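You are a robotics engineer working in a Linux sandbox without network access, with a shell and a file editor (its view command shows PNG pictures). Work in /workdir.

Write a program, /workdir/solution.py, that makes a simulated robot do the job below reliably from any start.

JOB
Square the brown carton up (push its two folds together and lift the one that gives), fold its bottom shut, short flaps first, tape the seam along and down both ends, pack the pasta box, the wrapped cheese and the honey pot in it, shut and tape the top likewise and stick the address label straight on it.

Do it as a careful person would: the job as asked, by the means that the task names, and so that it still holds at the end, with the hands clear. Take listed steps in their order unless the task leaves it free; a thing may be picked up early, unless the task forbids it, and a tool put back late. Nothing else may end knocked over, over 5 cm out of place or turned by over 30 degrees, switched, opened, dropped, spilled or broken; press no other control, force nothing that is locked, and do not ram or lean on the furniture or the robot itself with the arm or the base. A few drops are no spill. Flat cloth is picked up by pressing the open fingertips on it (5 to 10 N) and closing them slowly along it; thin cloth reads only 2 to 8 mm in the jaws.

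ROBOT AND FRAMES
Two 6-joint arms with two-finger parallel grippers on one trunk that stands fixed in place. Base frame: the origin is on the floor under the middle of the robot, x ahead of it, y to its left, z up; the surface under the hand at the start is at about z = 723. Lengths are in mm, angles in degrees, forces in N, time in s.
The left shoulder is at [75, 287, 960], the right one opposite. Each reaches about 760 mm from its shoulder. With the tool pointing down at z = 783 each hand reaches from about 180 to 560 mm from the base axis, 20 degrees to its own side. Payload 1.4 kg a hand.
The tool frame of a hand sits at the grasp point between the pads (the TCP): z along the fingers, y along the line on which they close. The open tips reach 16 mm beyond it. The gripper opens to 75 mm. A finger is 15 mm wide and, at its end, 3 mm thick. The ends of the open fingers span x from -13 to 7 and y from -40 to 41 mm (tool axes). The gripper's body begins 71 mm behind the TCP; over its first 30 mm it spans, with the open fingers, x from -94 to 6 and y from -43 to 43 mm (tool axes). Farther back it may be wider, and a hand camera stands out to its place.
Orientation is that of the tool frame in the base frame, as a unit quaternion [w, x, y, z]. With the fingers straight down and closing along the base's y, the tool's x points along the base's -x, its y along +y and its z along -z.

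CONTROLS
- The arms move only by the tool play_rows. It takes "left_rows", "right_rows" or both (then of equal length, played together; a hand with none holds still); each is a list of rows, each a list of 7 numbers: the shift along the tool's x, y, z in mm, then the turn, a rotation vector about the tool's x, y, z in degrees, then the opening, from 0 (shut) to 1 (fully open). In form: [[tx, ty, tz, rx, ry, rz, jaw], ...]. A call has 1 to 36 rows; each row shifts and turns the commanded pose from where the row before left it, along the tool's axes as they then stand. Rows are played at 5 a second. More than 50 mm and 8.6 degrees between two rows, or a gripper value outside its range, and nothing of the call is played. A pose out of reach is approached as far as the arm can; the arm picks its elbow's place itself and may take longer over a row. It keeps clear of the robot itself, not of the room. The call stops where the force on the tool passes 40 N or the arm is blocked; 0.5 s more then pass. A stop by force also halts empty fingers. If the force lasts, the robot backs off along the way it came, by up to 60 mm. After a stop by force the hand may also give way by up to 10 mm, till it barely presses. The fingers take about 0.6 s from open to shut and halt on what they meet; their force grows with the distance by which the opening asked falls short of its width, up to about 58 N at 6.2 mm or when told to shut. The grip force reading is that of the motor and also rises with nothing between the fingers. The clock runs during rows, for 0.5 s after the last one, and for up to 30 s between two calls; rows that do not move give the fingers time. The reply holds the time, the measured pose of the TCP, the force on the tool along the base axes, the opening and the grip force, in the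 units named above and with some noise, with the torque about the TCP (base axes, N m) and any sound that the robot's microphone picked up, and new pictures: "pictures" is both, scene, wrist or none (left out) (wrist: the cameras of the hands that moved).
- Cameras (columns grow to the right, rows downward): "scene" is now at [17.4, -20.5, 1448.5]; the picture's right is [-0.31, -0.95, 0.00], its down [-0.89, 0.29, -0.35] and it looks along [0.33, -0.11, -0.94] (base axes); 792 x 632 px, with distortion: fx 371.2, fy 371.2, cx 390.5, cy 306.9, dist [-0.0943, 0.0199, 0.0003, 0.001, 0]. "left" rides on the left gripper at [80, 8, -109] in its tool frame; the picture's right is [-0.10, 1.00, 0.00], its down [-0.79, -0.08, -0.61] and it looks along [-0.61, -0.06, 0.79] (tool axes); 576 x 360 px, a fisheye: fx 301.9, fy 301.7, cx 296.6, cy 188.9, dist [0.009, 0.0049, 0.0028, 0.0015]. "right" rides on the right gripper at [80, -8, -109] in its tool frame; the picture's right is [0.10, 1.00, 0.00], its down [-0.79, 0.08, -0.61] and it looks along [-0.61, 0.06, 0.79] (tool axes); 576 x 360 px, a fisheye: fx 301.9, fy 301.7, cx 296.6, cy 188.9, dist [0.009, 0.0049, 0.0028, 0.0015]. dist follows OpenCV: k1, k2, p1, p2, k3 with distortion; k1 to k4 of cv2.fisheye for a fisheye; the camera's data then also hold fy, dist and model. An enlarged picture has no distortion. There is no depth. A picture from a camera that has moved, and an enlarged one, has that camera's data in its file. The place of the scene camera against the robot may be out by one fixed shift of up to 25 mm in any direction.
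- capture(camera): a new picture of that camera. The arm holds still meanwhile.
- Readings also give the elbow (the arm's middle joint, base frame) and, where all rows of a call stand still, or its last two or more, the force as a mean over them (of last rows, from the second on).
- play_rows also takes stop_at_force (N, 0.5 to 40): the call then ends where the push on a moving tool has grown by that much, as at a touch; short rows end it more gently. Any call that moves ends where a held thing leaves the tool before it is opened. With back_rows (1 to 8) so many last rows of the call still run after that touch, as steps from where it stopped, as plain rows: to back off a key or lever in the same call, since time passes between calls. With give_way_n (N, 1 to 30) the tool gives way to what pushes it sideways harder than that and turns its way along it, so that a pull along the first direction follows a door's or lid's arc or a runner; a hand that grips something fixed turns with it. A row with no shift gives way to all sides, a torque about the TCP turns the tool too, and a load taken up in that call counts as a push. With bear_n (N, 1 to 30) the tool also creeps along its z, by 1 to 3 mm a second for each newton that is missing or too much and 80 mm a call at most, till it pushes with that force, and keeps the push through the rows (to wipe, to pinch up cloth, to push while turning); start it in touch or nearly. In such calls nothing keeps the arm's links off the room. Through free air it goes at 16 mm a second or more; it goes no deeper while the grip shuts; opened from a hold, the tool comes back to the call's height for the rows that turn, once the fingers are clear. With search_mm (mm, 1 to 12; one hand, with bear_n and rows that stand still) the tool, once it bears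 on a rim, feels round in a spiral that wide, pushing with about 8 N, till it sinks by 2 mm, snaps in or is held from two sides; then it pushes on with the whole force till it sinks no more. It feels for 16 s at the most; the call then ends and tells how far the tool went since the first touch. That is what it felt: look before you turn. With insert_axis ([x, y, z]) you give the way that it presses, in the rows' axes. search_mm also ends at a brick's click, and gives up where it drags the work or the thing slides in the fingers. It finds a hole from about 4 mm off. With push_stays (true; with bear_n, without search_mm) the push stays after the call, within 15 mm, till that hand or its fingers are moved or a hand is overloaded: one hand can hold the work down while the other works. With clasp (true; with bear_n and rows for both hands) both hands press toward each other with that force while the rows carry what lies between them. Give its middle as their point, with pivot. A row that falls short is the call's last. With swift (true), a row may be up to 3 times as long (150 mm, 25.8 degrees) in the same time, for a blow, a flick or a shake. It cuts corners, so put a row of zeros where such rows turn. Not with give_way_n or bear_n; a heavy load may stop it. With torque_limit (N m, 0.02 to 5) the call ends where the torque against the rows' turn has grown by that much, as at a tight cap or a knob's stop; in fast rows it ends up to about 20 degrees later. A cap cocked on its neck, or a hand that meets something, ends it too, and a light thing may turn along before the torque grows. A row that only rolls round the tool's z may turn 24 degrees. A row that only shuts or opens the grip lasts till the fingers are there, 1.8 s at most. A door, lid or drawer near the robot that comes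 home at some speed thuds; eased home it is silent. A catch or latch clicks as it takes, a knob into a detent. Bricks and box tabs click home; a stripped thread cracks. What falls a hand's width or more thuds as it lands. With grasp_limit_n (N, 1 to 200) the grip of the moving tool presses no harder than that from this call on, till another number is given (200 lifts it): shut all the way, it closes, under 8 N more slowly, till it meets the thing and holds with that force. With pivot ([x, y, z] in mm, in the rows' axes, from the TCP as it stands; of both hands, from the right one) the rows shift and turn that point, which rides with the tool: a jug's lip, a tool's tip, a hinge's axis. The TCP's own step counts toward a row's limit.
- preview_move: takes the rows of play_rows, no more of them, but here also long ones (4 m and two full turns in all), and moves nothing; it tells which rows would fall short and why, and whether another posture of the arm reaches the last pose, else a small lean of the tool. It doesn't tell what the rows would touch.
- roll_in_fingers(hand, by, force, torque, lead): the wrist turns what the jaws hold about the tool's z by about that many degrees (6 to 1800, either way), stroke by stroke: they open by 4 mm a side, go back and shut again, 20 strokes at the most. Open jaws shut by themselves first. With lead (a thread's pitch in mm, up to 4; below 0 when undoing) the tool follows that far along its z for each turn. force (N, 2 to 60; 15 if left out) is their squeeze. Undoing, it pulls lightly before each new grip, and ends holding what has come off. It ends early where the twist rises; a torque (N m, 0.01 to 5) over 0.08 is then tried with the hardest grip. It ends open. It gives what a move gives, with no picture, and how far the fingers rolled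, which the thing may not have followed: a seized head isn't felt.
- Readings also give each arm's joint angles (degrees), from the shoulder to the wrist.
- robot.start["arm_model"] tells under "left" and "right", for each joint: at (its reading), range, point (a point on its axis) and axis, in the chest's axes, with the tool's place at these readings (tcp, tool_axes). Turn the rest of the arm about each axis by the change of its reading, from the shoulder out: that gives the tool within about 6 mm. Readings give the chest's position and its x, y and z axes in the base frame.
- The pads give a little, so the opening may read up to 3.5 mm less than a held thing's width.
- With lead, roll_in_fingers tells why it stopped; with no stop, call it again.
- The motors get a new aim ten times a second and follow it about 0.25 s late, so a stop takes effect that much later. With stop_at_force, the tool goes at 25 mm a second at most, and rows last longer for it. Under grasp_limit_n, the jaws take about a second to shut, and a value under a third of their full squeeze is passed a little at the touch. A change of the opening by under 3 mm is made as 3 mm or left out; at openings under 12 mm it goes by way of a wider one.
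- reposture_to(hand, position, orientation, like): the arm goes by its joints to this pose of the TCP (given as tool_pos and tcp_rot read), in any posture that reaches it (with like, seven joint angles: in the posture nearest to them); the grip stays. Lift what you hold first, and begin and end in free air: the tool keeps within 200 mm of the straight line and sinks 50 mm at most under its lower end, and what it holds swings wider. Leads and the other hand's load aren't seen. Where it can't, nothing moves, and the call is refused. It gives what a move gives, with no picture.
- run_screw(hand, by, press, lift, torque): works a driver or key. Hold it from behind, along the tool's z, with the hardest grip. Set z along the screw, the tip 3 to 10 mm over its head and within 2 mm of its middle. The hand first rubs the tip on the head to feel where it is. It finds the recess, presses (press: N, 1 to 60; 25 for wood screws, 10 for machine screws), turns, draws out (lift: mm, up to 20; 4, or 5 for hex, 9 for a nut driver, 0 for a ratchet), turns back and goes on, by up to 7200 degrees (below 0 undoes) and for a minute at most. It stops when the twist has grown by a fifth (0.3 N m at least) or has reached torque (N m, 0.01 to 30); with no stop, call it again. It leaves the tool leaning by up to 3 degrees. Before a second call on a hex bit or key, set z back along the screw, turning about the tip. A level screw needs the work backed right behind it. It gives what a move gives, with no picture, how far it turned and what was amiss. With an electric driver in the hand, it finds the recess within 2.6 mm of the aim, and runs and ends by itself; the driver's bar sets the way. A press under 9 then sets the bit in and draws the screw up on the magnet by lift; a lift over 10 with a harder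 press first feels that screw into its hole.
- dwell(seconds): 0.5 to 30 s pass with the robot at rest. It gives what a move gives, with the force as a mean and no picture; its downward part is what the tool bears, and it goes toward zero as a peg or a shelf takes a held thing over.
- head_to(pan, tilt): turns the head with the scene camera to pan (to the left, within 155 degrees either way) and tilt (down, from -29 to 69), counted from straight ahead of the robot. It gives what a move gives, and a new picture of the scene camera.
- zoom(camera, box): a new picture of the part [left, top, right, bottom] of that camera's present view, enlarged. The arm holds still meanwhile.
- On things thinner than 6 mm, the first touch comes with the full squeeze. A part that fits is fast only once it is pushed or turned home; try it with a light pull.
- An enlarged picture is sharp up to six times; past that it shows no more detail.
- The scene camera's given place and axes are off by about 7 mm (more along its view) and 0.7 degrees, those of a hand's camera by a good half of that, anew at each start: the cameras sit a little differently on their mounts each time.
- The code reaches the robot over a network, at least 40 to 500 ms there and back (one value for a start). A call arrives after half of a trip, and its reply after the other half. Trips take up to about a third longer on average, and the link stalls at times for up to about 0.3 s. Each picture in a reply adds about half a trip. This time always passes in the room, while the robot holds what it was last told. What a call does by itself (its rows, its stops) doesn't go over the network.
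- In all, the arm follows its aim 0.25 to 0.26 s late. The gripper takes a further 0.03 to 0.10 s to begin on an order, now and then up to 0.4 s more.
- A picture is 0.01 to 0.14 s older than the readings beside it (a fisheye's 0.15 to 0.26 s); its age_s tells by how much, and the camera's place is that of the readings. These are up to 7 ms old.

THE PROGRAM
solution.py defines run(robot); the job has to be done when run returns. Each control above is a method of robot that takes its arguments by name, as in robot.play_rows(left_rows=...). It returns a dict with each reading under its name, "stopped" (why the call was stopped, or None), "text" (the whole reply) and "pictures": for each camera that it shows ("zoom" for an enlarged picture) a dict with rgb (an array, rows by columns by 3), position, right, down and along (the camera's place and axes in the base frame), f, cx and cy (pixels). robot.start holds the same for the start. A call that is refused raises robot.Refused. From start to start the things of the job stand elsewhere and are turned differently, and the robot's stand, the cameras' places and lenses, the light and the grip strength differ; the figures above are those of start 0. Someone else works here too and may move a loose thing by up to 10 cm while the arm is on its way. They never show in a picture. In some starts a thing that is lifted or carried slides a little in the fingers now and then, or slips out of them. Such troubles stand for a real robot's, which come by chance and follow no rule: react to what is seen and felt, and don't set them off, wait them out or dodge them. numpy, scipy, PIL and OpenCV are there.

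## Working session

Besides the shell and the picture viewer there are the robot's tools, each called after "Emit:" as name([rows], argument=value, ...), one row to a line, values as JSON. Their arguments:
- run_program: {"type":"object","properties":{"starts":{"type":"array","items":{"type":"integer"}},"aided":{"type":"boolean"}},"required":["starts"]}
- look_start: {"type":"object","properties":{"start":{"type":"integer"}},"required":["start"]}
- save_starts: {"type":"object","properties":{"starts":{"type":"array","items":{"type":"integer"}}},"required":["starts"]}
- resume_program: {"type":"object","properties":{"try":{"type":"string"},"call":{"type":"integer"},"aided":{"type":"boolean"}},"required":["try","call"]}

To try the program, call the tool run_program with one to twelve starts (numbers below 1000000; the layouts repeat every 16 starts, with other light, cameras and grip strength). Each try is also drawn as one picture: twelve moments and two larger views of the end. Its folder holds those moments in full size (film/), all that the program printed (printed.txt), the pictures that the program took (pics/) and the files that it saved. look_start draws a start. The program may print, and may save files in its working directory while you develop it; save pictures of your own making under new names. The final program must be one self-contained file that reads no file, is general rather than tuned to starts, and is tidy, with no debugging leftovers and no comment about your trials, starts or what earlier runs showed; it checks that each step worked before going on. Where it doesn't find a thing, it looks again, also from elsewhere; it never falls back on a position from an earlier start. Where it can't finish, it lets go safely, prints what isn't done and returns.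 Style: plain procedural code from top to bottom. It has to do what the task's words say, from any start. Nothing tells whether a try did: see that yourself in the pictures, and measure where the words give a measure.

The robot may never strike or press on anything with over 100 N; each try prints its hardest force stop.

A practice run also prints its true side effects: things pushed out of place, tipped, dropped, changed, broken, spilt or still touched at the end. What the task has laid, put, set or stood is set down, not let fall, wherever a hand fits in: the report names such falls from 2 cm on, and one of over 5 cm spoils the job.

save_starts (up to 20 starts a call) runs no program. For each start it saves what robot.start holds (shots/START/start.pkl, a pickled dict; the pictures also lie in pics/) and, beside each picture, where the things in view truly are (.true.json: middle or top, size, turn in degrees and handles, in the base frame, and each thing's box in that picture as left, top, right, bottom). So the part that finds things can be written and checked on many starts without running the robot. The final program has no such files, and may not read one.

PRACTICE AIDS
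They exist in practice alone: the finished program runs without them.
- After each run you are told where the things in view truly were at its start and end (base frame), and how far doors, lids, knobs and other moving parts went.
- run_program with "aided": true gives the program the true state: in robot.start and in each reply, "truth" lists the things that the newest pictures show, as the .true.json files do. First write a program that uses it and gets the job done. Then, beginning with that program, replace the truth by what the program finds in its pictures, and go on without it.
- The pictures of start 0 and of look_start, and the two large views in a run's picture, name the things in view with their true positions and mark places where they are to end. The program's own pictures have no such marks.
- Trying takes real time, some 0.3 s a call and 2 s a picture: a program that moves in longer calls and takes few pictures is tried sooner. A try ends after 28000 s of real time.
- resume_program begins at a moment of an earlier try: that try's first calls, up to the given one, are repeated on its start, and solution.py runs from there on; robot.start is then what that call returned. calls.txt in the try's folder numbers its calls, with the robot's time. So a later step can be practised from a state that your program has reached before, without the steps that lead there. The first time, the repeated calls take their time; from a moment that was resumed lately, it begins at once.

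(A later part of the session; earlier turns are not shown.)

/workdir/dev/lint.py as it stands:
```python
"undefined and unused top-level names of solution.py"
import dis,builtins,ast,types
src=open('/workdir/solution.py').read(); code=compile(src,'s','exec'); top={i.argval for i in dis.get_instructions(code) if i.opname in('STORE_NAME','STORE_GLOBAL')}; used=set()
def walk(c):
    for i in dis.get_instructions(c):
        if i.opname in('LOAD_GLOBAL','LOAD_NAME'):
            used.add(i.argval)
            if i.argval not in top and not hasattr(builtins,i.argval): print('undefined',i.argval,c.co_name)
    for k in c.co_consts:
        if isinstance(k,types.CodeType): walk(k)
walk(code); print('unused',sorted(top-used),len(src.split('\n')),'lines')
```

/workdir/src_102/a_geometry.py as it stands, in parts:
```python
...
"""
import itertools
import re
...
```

```bash
cd /workdir && sed -i 's/^import itertools$/import contextlib\nimport itertools/' src/a_geometry.py && python3 dev/lint.py; python3 dev/mk.py && wc -l solution.py && cat src/y_run.py && cat dev/z_dev.py
```

```text
unused ['SHOTS', '__doc__', 'far_end', 'probe', 'run'] 2691 lines
2690 solution.py
# ---------------------------------------------------------------- the job

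STEPS = (("measuring the arms", calibrate), ("finding the things", survey), ("squaring the carton up", square_up),
         ("standing it up", stand_up), ("folding its bottom shut", fold_bottom), ("taping its bottom", tape_seam),
         ("turning it over", turn_over), ("packing it", pack), ("folding its top shut", fold_top), ("taping its top", tape_seam),
         ("sticking the label on", stick_label))


def back_off(hand):
    """Ends a hand's push, lets go of a flap, and takes the hand up."""
    arm = ARM[hand]
    if arm["load"] and arm["load"]["weight"] and read_gap(hand) < 12:
        WORLD["fallen"].add(arm["load"]["name"])
        arm["load"] = None
    jaw = 0 if arm["load"] else read_gap(hand) + 15 * (read_gap(hand) > 0.8)
    arm["trim"], here = np.zeros(6), way_at(hand, read_joints(hand), jaw)
    play({hand: [here]}, rest=0.8)
    if here["place"][2] < 960:
        lifts = [drawn_back(here, back, up) for up in (100, 60, 25) for back in (15, 50)]
        move({hand: [choose(lifts, lambda lift: ease(hand, [lift]), 1)[0]]}, mm=12)


def let_go():
    """Frees both hands after some trouble, and sets down what they hold."""
    for action, hand in itertools.product((back_off, put_back, park), ("right", "left")):
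        if action is not put_back or ARM[hand]["load"] and ARM[hand]["load"]["weight"]:
            try:
                action(hand)
            except Trouble as trouble:
                print(f"Trouble while letting go: {trouble}.")


def look_again():
    """Finds the carton after some trouble, whatever has become of it."""
    carton = WORLD["carton"]
    if carton and is_lying(carton) and max(*carton["upper"], *carton["lower"]) < 45:
        hold = hold_at(base_of(carton), yaw_of(carton))
        look_at_carton(shear=8, flaps=3, or_else=[lying_tube(hold, angle) for angle in range(4, 110, 12)], anyhow=True)
    elif carton and is_shut(carton) and not is_lying(carton):
        tops = [{**carton, "upper": upper} for upper in ((SHUT, AJAR) if WORLD["laid"] < np.inf else (AJAR, SHUT))]
        look_at_carton(tops[0], flaps=0, or_else=tops[1:], anyhow=True)
    elif carton:
        look_at_carton(shear=8, flaps=0 if is_shut(carton) else 20, anyhow=True)


def carry_out(what, step):
    """Does a step of the job, and takes it up again after trouble; tells whether it got done."""
    for attempt in range(5):
        try:
            if attempt:
                look_again()
            step()
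            return True
        except Trouble as trouble:
            #D troubled(step, trouble)
            print(f"Trouble while {what}: {trouble}.")
            let_go()
    return False


def begin(robot):
    LINK.update(robot=robot, reading=robot.start)
    for hand in SIDE:
        ARM[hand].update(errors=USUAL_ERRORS, trim=np.zeros(6), load=None, aim={"jaw": JAW_SPAN, "at": TIP})
        take_over(hand)


def run(robot):
    begin(robot)
    for number, (what, step) in enumerate(STEPS):
        if not carry_out(what, step):
            print("Not done: " + ", ".join(what for what, _ in STEPS[number:]) + ".")
            return
    print("The carton is packed, taped and labelled.")

# ================================================================ dev hooks
import pickle, time, traceback
np.set_printoptions(precision=1,suppress=True,linewidth=220)
_log=open('log.txt','w')
def _fmt(x): return '%.1f'%x if isinstance(x,(float,np.floating)) else str(x)
def print(*a): _log.write(' '.join(map(_fmt,a)).replace('np.float64','').replace('array','')+'\n'); _log.flush()
TRUTH={}; NCALL=[0]; SHOTS=[0]
_call=call
def call(name,**k):
    try: r=_call(name,**k)
    except Trouble as e: print('  REFUSED',NCALL[0],str(e)[:200]); raise
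    NCALL[0]+=1
    for e in r.get('truth') or []: TRUTH[e['name'].replace('brown carton ','')]=e
    t=[l for l in r['text'].split('\n') if not l.startswith(('clock','stops so','left_','right_','chest','head','pictures','left joints','right joints','truth','heard: rip'))]
    if name=='play_rows' and t and 'as much as was asked' not in t[0]: print('  TEXT',NCALL[0],' | '.join(t)[:160])
    return r
def T(n,k='centre'): return vec(*TRUTH[n][k])
def refresh(): call('capture',camera='scene')
def angles():
    g=lambda k:f"{TRUTH[k]['now']:.0f}" if k in TRUTH else '?'
    return 'wall '+g('left wall')+' B '+' '.join(g(f'{a} bottom flap') for a in('left','right','front','back'))+' T '+' '.join(g(f'{a} top flap') for a in('left','right','front','back'))
def true_carton():
    try:
        P=[T(f'{k} {e} flap','pivot') for k in('front','back') for e in('bottom','top')]; a=T('front bottom flap','axis')
        return '%s yaw %.0f'%(np.mean(P,0).round(),wrapped(heading(a),180))
    except KeyError: return '?'
def tell(tag,*a):
    if TRUTH: refresh()
    print(' ',tag,'#%d'%NCALL[0],*a,'|',true_carton(),angles())
def force(h): return vec(*LINK['reading'][h+'_ft_force']).round()
def off(h): return (where(h,aim(h)['at'])-aim(h)['place']).round()
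def save(name,pic,pts=None,solids=()):
    im=(255*(np.clip(np.exp(pic['light'])-12,0,255)/255)**0.8).astype(np.uint8)[:,:,::-1].copy()
    if pts is not None:
        for u,v in project(pic,pts[in_view(pic,pts,solids)]): cv2.circle(im,(int(u*8),int(v*8)),9,(0,255,255),-1,cv2.LINE_AA,3)
    cv2.imwrite('s%03d_%s.jpg'%(NCALL[0],name.replace(' ','')),im)
def shot(name,place=None,half=260):
    save(name,scene_picture(place if place is not None else WORLD['carton']['middle'] if WORLD['carton'] else WORLD['mat'],half))
def stash(name,**d):
    if 'picture' in d: d['picture']={k:v for k,v in d['picture'].items() if k not in('light','slopes')}
    pickle.dump(dict(d,truth=dict(TRUTH),call=NCALL[0]),open('d%03d_%s.pkl'%(NCALL[0],name.replace(' ','')),'wb'))
def mark(name):
    call('dwell',seconds=0.5)
    W={k:({a:b for a,b in v.items() if a not in('light','slopes')} if k=='view' else v) for k,v in WORLD.items()}
    pickle.dump(dict(ARM=ARM,WORLD=W,heard=LINK['heard'],T=TRUTH,n=NCALL[0],name=name,clock=LINK['reading']['clock']),open(f'mark_{name}.pkl','wb'))
    print('MARK',name,NCALL[0],'t',round(LINK['reading']['clock']),time.strftime('%H:%M'))
def run(robot):
    begin(robot); steps=[s for s in STEPS]
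    names=[s[1].__name__ for s in steps]; names[5]='tape_bottom'; names[9]='tape_top'; first=0
    if STATES:
        seen={e['name'].replace('brown carton ',''):e for e in robot.start.get('truth') or []}
        STATE=min(STATES,key=lambda s:abs(s['clock']-robot.start['clock'])+sum(norm(vec(*e['centre'])-vec(*s['T'][n]['centre'])) for n,e in seen.items() if 'centre' in e and 'centre' in s['T'].get(n,{})))
        print('FROM',STATE['name'],STATE['n'])
        for h in SIDE: ARM[h].update(STATE['ARM'][h])
        WORLD.update(STATE['WORLD']); LINK['heard']=STATE['heard']; TRUTH.update(STATE['T']); NCALL[0]=STATE['n']
        if STATE['name'] in names: first=names.index(STATE['name'])+1
    todo=[(n,globals()[n]) for n in PLAN] if PLAN else list(zip(names,[s[1] for s in steps]))[first:]
    try:
        for name,step in todo:
            if not carry_out(name,step): print('FAILED',name,NCALL[0]); break
            mark(name)
            if name==LAST: break
        else: print('END')
    except Exception: print('CRASH',traceback.format_exc()[-700:])
    if not KEEP_HEAD: call('head_to',pan=150,tilt=0)
NAMES={'tape gun':'red tape gun','label':'address label'}
def seen_thing(name,t,n=1):
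    e=TRUTH.get(NAMES.get(name,name)); d='?'
    if e: d='%s %.0f'%((t['place']-vec(*(e['handles'][0] if 'gun' in name else e['centre'])))[:2].round(),wrapped(t['yaw']-e['yaw']-(90 if name=='label' else 0),180)*(name!='honey pot'))
    print('  saw',name[:7],n,t['place'][:2].round(),round(t['yaw']),'err',d,'%.2f %.2f'%(t['share'],t['colour']),t['count'])
def seen_carton(picture,guess,c,near,far,shear,flaps):
    e=carton_edges(c,bent_creases(c)); save('carton',picture,e[0],e[2]); stash('carton',picture=picture,guess=guess,found=c,shear=shear,flaps=flaps)
    print('  carton #%d'%NCALL[0],c['middle'].round(),'yaw %.0f sh %.0f'%(yaw_of(c),c['shear']),c['upper'].round(),'%.2f %.2f c%.2f'%(near['share'],far['share'],credit(picture,{**c,'share':1})),'|',true_carton(),angles())
def true_grasp():
    if 'red tape gun' not in TRUTH: return ''
    refresh(); e=TRUTH['red tape gun']; p,R=pose_of('right'); a,b=vec(*e['handles'][0]),vec(*e['centre'])
    return 'true',R.T@(a-p),R.T@(b-a)
def in_carton(name):
    try:
        P=[T(f'{k} {e} flap','pivot') for k in('front','back') for e in('bottom','top')]; yaw=wrapped(heading(T('front bottom flap','axis')),180); e=TRUTH[name]
        return 'true',((vec(*e['centre'])-np.mean(P,0))@turn(Z*yaw)).round(),round(wrapped(e['yaw']-yaw,180)),e.get('tilt')
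    except KeyError: return '?'

def roller(tag,*a):
    c=WORLD['carton']; t='?'
    if TRUTH:
        refresh(); e=TRUTH['red tape gun']; H=vec(*e['handles'][0]); d=unit(vec(*e['centre'])-H); G=pose_of('right')[1]@ARM['right']['load']['pose'][1]
        G=Rotation.from_rotvec(np.cross(G@unit(vec(93.4,17.5,0)),d)).as_matrix()@G; R=H+G@vec(235,-34,0)
        P=[T(f'{k} {e} flap','pivot') for k in('front','back') for e in('bottom','top')]; yaw=wrapped(heading(T('front bottom flap','axis')),180)
        t=((R-np.mean(P,0))@turn(Z*yaw)-53*Z).round()
    print(' ',tag,'#%d'%NCALL[0],*a,'read',roller_at(c).round(),'true',t,'rip',heard('rip'),heard('snap'),'|',true_carton(),angles()[5:])

def far_end():
    c=WORLD['carton']; P=on_top(c,124,0,-25); best=None
    for d in (150,120):
      for az in (30,45,60):
        for el in (20,35,50):
          for sp in range(-180,180,30):
            v=turn(Z*(yaw_of(c)+az))@vec(cos(el),0,sin(el))
            for tilt in (0,25):
              w=way(P+v*d,frame(-v,Z)@turn(Z*sp)@turn(Y*(38-tilt)),0,vec(80,8,-109)); e=ease('left',[w],obstacles())
              if e>6 and (best is None or (cos(az)*cos(el),e)>best[0]): best=((cos(az)*cos(el),e),w)
    if best: travel('left',best[1],rest=1); save('far',hand_picture('left')); park()
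def lab(tag):
    e='?'
    if TRUTH: refresh(); e=TRUTH['address label']; e=in_carton('address label'),e['foot_top_z']
    print(' ',tag,'#%d'%NCALL[0],e,'gap',read_gap('left'),read_gap('right'),off('left'),off('right'),force('right')); shot(tag,where('left')+40*X,110)
def held(name,tag):
    if not TRUTH: return
    h=GOODS[name]['hand']; pic=hand_picture(h); refresh(); e=TRUTH[name]; p,R=pose_of(h); L=ARM[h]['load']
    save(tag,pic); stash(tag+name[:3],picture=pic,rgb=(np.exp(pic['light'])-12).clip(0,255).astype(np.uint8),load=L,pose=(p,R))
    print('  held',tag,'#%d'%NCALL[0],'in hand',(R.T@(vec(*e['centre'])-p)).round(),'model',L['middle'].round(),'tilt',e.get('tilt'),off(h),read_gap(h),in_carton(name))
def troubled(step,e):
    print('RETRY',step.__name__,NCALL[0],str(e)[:110])
    try: tell('fail',off('left'),off('right'),force('left'),force('right')); shot('fail')
    except Exception: pass
```

```bash
cd /workdir && cat src/j_tape.py
```

```text
# ---------------------------------------------------------------- taping

GUN_BALLS = np.array([(x, 0, 29, 19) for x in (-48, -16, 16, 48)] + [(80, -5, 29, 25), (200, -18, 29, 32), (226, -26, 29, 28)]
                     + [(*ROLL + 30 * vec(cos(a), sin(a), 0), 31) for a in range(0, 360, 60)], float)
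NEAR_END, WALL_REACH, PLATE_SLANT = -(LENGTH + BOARD) / 2, (LENGTH + BOARD) / 2 + ROLLER_RADIUS, 8
HUB = np.array([(ROLL[0], y, 57) for y in (4, 8, 12, 16)])


def hold_gun(place, axes):
    """Notes the pose that the tape gun has in the right hand."""
    ARM["right"]["load"] = {"name": "tape gun", "weight": 4.5, "middle": place + axes @ vec(95, 12, 29),
                            "balls": carried(GUN_BALLS, place, axes), "pose": (place, axes)}


def hub_tilt(least, most):
    """The gun's tilt about the line of the jaws, from where the hand's camera sees the roll's hub between the fingers.

    The hub is a band that is redder than the roll on either side of it, and lighter than the roll's flank.
    """
    picture, (place, axes), (origin, own) = hand_picture("right"), pose_of("right"), WORLD["grasp"]["pose"]
    tilts = np.arange(least - 5, most + 7.5, 0.25)
    points = np.array([place + (origin + HUB @ own.T) @ (axes @ turn(Y * tilt)).T for tilt in tilts])
    red, light = (np.convolve(mean_seen(pixel_values(picture, (picture["light"] @ colour)[None], 0, points), 0), np.hanning(13) / 6, "same")
                  for colour in (vec(1, -2, 1), np.ones(3) / 3))
    band = (red - np.maximum(np.roll(red, 13), np.roll(red, -13)) + 0.3 * np.minimum(light - np.roll(light, -22), 0.6))[20:-30]
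    #D save('inhand', picture, points[20 + band.argmax()]); print('  inhand', tilts[20 + band.argmax()] + 0.01, '%.2f' % band.max(), read_gap('right'), true_grasp())
    return tilts[20 + band.argmax()] if band.max() > 0.1 else None


def check_gun():
    """Allows for how the gun has slid in the fingers: it turns nose down at first, and then sinks toward their tips.

    Once the handle has partly left the pads, the jaws close a little more.
    """
    if read_gap("right") < 12:
        raise Slip("the tape gun has slipped out of the fingers")
    grasp = WORLD["grasp"]
    sunk = read_gap("right") < grasp["gap"] - 0.25
    tilt = hub_tilt(grasp["tilt"] - 4, grasp["tilt"] + (36 if sunk else 12))
    slide = 0 if tilt is None else tilt - grasp["tilt"]
    origin, own = (turn(Y * min(slide, 10)) @ part for part in grasp["pose"])
    hold_gun(origin - own[:, 2] * 89 * sin(max(slide - 10, 0)), own)
    if sunk or slide > 10:
        raise Trouble("the tape gun has slid too far in the fingers")


def handle_way(gun):
    """The grasp at the front of the handle; close to the robot the hand stands more upright."""
    return choose([way(gun["place"] + gun["axes"] @ vec(along, 0, 26), pointing("right", pitch, yaw=gun["yaw"]), 55, TCP)
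                   for along, pitch in ((40, 30), (42, 26), (44, 22), (45, 18))], lambda grasp: ease("right", [grasp]), 0.5)[0]


def take_gun():
    for _ in range(4):
        gun = find_thing("tape gun")
        travel("right", shifted(handle_way(gun), 65 * Z), rest=1.2)
        gun = confirmed("right", "tape gun")
        if not gun:
            continue
        grasp = handle_way(gun)
        move({"right": [shifted(grasp, 40 * Z), grasp]}, mm=12, rest=0.6)
        settle("right", within=1.5)
        move({"right": [aim("right", jaw=0)]}, grasp_limit_n=200, rest=0.8)
        if abs(read_gap("right") - 22) < 5:
            place, axes = pose_of("right")
            hold_gun(axes.T @ (gun["place"] - place), axes.T @ gun["axes"])
            found = WORLD["things"].pop("tape gun")
            if norm(found["place"] - WORLD["homes"].setdefault("tape gun", found)["place"]) > 28 and "tape gun" not in WORLD["fallen"]:
                WORLD["homes"]["tape gun"] = found
            WORLD["grasp"] = {"pose": ARM["right"]["load"]["pose"], "gap": read_gap("right")}
            WORLD["grasp"]["tilt"] = hub_tilt(-2, 7) or 2
            move({"right": [aim("right", 10 * Z), above(aim("right"), 130)]}, mm=10, rest=1.2)
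            return check_gun()
        move({"right": [aim("right", jaw=60)]}, rest=0.6)
        move({"right": [aim("right", 90 * Z)]})
    raise Trouble("the tape gun is not caught")


def on_top(carton, along, aside=0, up=0):
    return carton["middle"] + carton["axes"] @ vec(along, aside, HEIGHT / 2 + BOARD / 2 + up)


def roller_way(carton, along, up, lean, ahead=0, down=0):
    """The gun with its roller in the plane of the seam, leaning from upright, and pressing ahead and down."""
    seam, across, _ = carton["axes"].T
    gun = np.column_stack([seam * sin(lean) - Z * cos(lean), seam * cos(lean) + Z * sin(lean), -across])
    origin, own = ARM["right"]["load"]["pose"]
    return way(on_top(carton, along, WORLD["steer"], up), gun @ own.T, 0, origin + own @ ROLLER, seam * ahead - Z * down)


def least_lean(carton, along, up, ahead=0, down=0):
    """How nearly upright the arm can hold the gun there."""
    return choose(range(18, 49, 2), lambda lean: ease("right", [roller_way(carton, along, up, lean, ahead, down)]), 1)[0]


def roller_at(carton):
    """Where the roller is: along the seam, beside it and above the top."""
    return (where("right", aim("right")["at"]) - on_top(carton, 0)) @ carton["axes"]


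def roll_to(carton, along, lean, **others):
    """Rolls the gun along the top, and steers against what it has strayed from the seam."""
    move({"right": [roller_way(carton, along, ROLLER_RADIUS, lean, 0, 8)], **others}, mm=5, deg=3)
    WORLD["steer"] = np.clip(WORLD["steer"] - 0.6 * roller_at(carton)[1], -20, 20)
    #D roller('roll', along, lean)


def heard(sound):
    return sum(sound in one for one in LINK["heard"])


def hold_flaps(carton):
    """Presses both long flaps down with the open left fingers, near the carton's near end."""
    def ways(along, pitch):
        return [way(on_top(carton, along, 0, up), pointing("left", pitch, roll, 0, yaw_of(carton)), jaw, vec(7, 0, 16), -newtons * Z)
                for up, roll, jaw, newtons in ((75, 16, JAW_SPAN, 0), (22, 3, JAW_SPAN, 6), (6, 0, 44, 8), (0, 0, 44, 18))]

    path = ways(*choose([(along, pitch) for along in (-95, -80, -65) for pitch in (30, 22, 38)], lambda c: ease("left", ways(*c)), 4)[0])
    travel("left", path[0])
    settle("left", within=2)
    move({"left": path[1:]}, mm=7, rest=0.4)
    #D tell('hold', off('left'), force('left'), read_gap('left'))


def start_tape(carton):
    """Presses the tape's end low on the far wall, with the gun as upright as the arm reaches, and rolls up to the edge."""
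    def upright(out, up, newtons=0):
        return roller_way(carton, WALL_REACH + out, up, least_lean(carton, WALL_REACH + out, up, -newtons), -newtons)

    WORLD["steer"], hold = 0, aim("left")
    travel("right", roller_way(carton, 70, 75, 40), rest=0)
    move({"right": [upright(14, 30)]}, mm=14, deg=4, rest=0.6)
    for newtons, WORLD["steer"] in ((11, 0), (14, 0), (13, 8), (13, -8)):
        check_gun()
        before = heard("rip")
        deepest = min(42, ROLLER_RADIUS / np.tan(np.radians(least_lean(carton, WALL_REACH, -30, -newtons) - PLATE_SLANT)))
        move({"right": [upright(14, 0), upright(12, -deepest)]}, mm=8, deg=3, rest=0.6)
        settle("right", within=2)
        braced = {**hold, "push": hold["push"] + 0.7 * newtons * carton["axes"][:, 0]}
        for up, part in zip(np.linspace(-deepest, -4, 5), (1, 1, 1, 0.85, 0.7)):
            move({"left": [braced], "right": [upright(0, up, part * newtons)]}, mm=4, deg=3, rest=0.2)
            #D roller('wall', newtons, up, least_lean(carton, WALL_REACH, up, -newtons))
            if roller_at(carton)[2] > -8:
                break
        if heard("rip") > before:
            return
        move({"left": [hold] * 2, "right": [upright(10, -4), upright(14, 30)]}, mm=6)
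    raise Trouble("the tape does not take on the carton's end")


def climb_edge(carton):
    """Rolls up over the far edge, and bears down only when the roller is over it."""
    lean, hold = least_lean(carton, WALL_REACH, 12), aim("left")
    for up in (14, 20, 26, 32):
        move({"right": [roller_way(carton, WALL_REACH - 4, up - 4, lean, -5), roller_way(carton, 108, up, lean)]}, mm=4, deg=3, rest=0.4)
        #D roller('edge', up)
        if roller_at(carton)[0] < 118:
            return move({"left": [{**hold, "push": hold["push"] * Z}], "right": [roller_way(carton, 100, ROLLER_RADIUS, lean, 0, 8)]}, mm=4)
    raise Trouble("the roller does not get over the carton's edge")


def push_under_roller(carton):
    """The left fingertips push the carton ahead under the roller, to where the gun can get down its near end."""
    seam, across, _ = carton["axes"].T
    depth = min(75, on_top(carton, 0)[2] - MAT_Z - 55)
    start = way(on_top(carton, -LENGTH / 2 - BOARD / 2, 0, -depth), pointing("left", 30, 0, -90, yaw_of(carton)), 0)
    travel("left", shifted(start, -16 * seam))
    roll_to(carton, 30, least_lean(carton, 30, ROLLER_RADIUS, 0, 8))
    settle("left", within=2)
    move({"left": [start, shifted(start, push=5 * seam)]}, mm=6)
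    ahead = choose([moved(carton, carton["middle"] + seam * (x - carton["middle"][0]) / seam[0], np.eye(3)) for x in (515, 525)],
                   lambda there: ease("right", [roller_way(there, -WALL_REACH, -56, 57, 12)]), 0)[0]
    roll_to(ahead, 0, least_lean(ahead, 0, ROLLER_RADIUS, 0, 8), left=[aim("left", ahead["middle"] - carton["middle"], push=8 * seam + Z)])
    WORLD["carton"] = moved(carton, ahead["middle"] + seam * (seam @ lag("left")), np.eye(3))
    #D print('  pushed', off('left'), force('left'))
    move({"left": [aim("left", -20 * seam, push=0 * Z), aim("left", 60 * Z + 130 * across - 40 * seam, push=0 * Z)]}, mm=15)
    park("left")
    return track_carton(WORLD["carton"])


def hold_top(carton):
    """Holds the carton down with the left fingers, behind the roller and in line with its push."""
    def pressing(along, pitch, spin):
        return way(on_top(carton, along, 6), pointing("left", pitch, 35, spin, yaw_of(carton)), 0, TIP, -newtons * Z)

    room, newtons = room_for("left", 0), 12 if carton["lower"][0] else 17
    choice, value = choose([(along, pitch, spin) for along in (10, 25, 40) for pitch in (25, 15, 35) for spin in (-45, -70)],
                           lambda c: room(joints_at("left", shifted(pressing(*c), 35 * Z))), 25)
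    hold = pressing(*choice)
    travel("left", shifted(hold, 40 * Z, push=0 * Z))
    settle("left", within=2)
    move({"left": [shifted(hold, 3 * Z, push=0 * Z), hold]}, mm=6)
    #D print('  hold top', choice, value, off('left'), force('left'))


def roll_on(carton, along, goal, step):
    """Rolls on, step by step, till the roller has truly come to the goal; gives where it was sent for that."""
    while roller_at(carton)[0] > goal and along > goal - 30:
        along -= step
        roll_to(carton, along, 55)
    return along


def end_tape(carton, along):
    """Rolls off the near edge and down the wall, and tilts the gun till it cuts."""
    for along in np.arange(roll_on(carton, along, -105, 6) - 7, -165, -5):
        move({"right": [roller_way(carton, along, ROLLER_RADIUS, 55, 0, 4)]}, mm=3, rest=0.2)
        #D roller('corner', along)
        if roller_at(carton)[2] < -6:
            break
    move({"right": [roller_way(carton, -WALL_REACH - 4, -18, 57)]}, mm=4)
    cuts, hold = heard("snap"), aim("left")
    braced = {**hold, "push": hold["push"] - 9 * carton["axes"][:, 0]}
    for up in (-20, -32, -44, -56):
        move({"left": [braced], "right": [roller_way(carton, -WALL_REACH, up, 57, 12)]}, mm=4, rest=0.2)
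        #D roller('wall', up)
    for lean in (44, 38, 32, 26):
        move({"right": [roller_way(carton, -WALL_REACH, -58, lean, 10)]}, mm=4, deg=2, rest=0.4)
        #D roller('cut', lean)
        if heard("snap") > cuts:
            break
    move({"left": [hold] * 2, "right": [roller_way(carton, -WALL_REACH - 16, up, 42) for up in (-50, 0)]}, mm=10, deg=4)
    move({"right": [roller_way(carton, -WALL_REACH - 10, 45, 40)]}, mm=15)
    move({"left": [aim("left", 45 * Z, push=0 * Z)]}, mm=12)


def finish_strip(carton, start):
    """Rolls on from a place on the seam to low on the near end."""
    for along in np.arange(-60, start - 10, 35)[::-1]:
        roll_to(carton, along, np.interp(along, (-60, -25), (52, 44)))
    along, WORLD["laid"] = roll_on(carton, -60, -85, 14), -70
    hold_top(carton)
    check_gun()
    end_tape(track_carton(carton), along)
    WORLD["laid"] = -LENGTH / 2


def lay_strip():
    """Lays one strip from low on the far end over the seam to low on the near end."""
    WORLD["laid"] = np.inf
    hold_flaps(look_at_carton(flaps=(2, 2, 8, 8)))
    carton = track_carton({**WORLD["carton"], "upper": SHUT})
    start_tape(carton)
    climb_edge(carton)
    for along in (78, 55):
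        roll_to(carton, along, least_lean(carton, along, ROLLER_RADIUS, 0, 8))
    WORLD["laid"] = 45
    move({"left": [aim("left", 16 * Z, push=0 * Z), aim("left", 22 * Z - 45 * carton["axes"][:, 0], push=0 * Z)]}, mm=12)
    finish_strip(push_under_roller(carton), 0)


def patch_strip(start):
    """Lays a second strip from a place on the seam on."""
    carton, WORLD["steer"] = look_at_carton(flaps=0), 0
    too_near = carton["middle"][0] < 490
    start = max(start, 70) if too_near else start
    travel("right", roller_way(carton, start, 60, 46))
    check_gun()
    move({"right": [roller_way(carton, start, ROLLER_RADIUS + 10, 46)]}, mm=10, rest=0.4)
    settle("right", within=2)
    move({"right": [roller_way(carton, start, ROLLER_RADIUS, 46, 0, 13)]}, mm=4, rest=0.6)
    if too_near:
        roll_to(carton, 45, 36)
        carton, start = push_under_roller(carton), 0
    finish_strip(carton, start)


def first_bare_spot(carton):
    """How far along the seam the tape is first missing, on the top or down the near end; nothing if it is whole.

    The tape is redder than the card or, where it mirrors the mat, lighter.
    """
    picture = scene_picture(on_top(carton, 0, 0, -20), 190)

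    def contrast(along, up):
        rows = [[np.array([on_top(carton, along, s * aside, up) for aside in row]) for row in ((7, 12, 17), (35, 45, 55))] for s in (-1, 1)]
        return max(min(colour_contrast(picture, vec(*colour), *row) for row in rows) for colour in ((1, 0, -1), (1, 0, 0)))

    spots = [(along, 0) for along in range(110, -111, -10)] + [(NEAR_END, -depth) for depth in range(10, 36, 5)]
    #D save('tape', picture); print('  tape', *['%.0f' % (100 * contrast(*spot)) for spot in spots[:23:2] + [(-124, -depth) for depth in range(10, 100, 8)]])
    return next((along for along, up in spots if contrast(along, up) < 0.04), None)


def tape_seam():
    """Tapes the folded flaps down, and mends the strip till it is whole."""
    mended = None
    for _ in range(4):
        bare = first_bare_spot(WORLD["carton"]) if is_shut(WORLD["carton"]) else LENGTH
        if bare == mended == NEAR_END:
            return print("The tape was laid down the near end twice, but cannot be seen there.")
        if bare is None and "tape gun" not in WORLD["fallen"]:
            return
        take_gun()
        if bare is not None and bare > 70:
            lay_strip()
        elif bare is not None:
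            patch_strip(max(bare + 40, -40))
        park("left")
        put_back("right")
        look_at_top()
        mended = bare
    raise Trouble("the tape has not taken all along")
```

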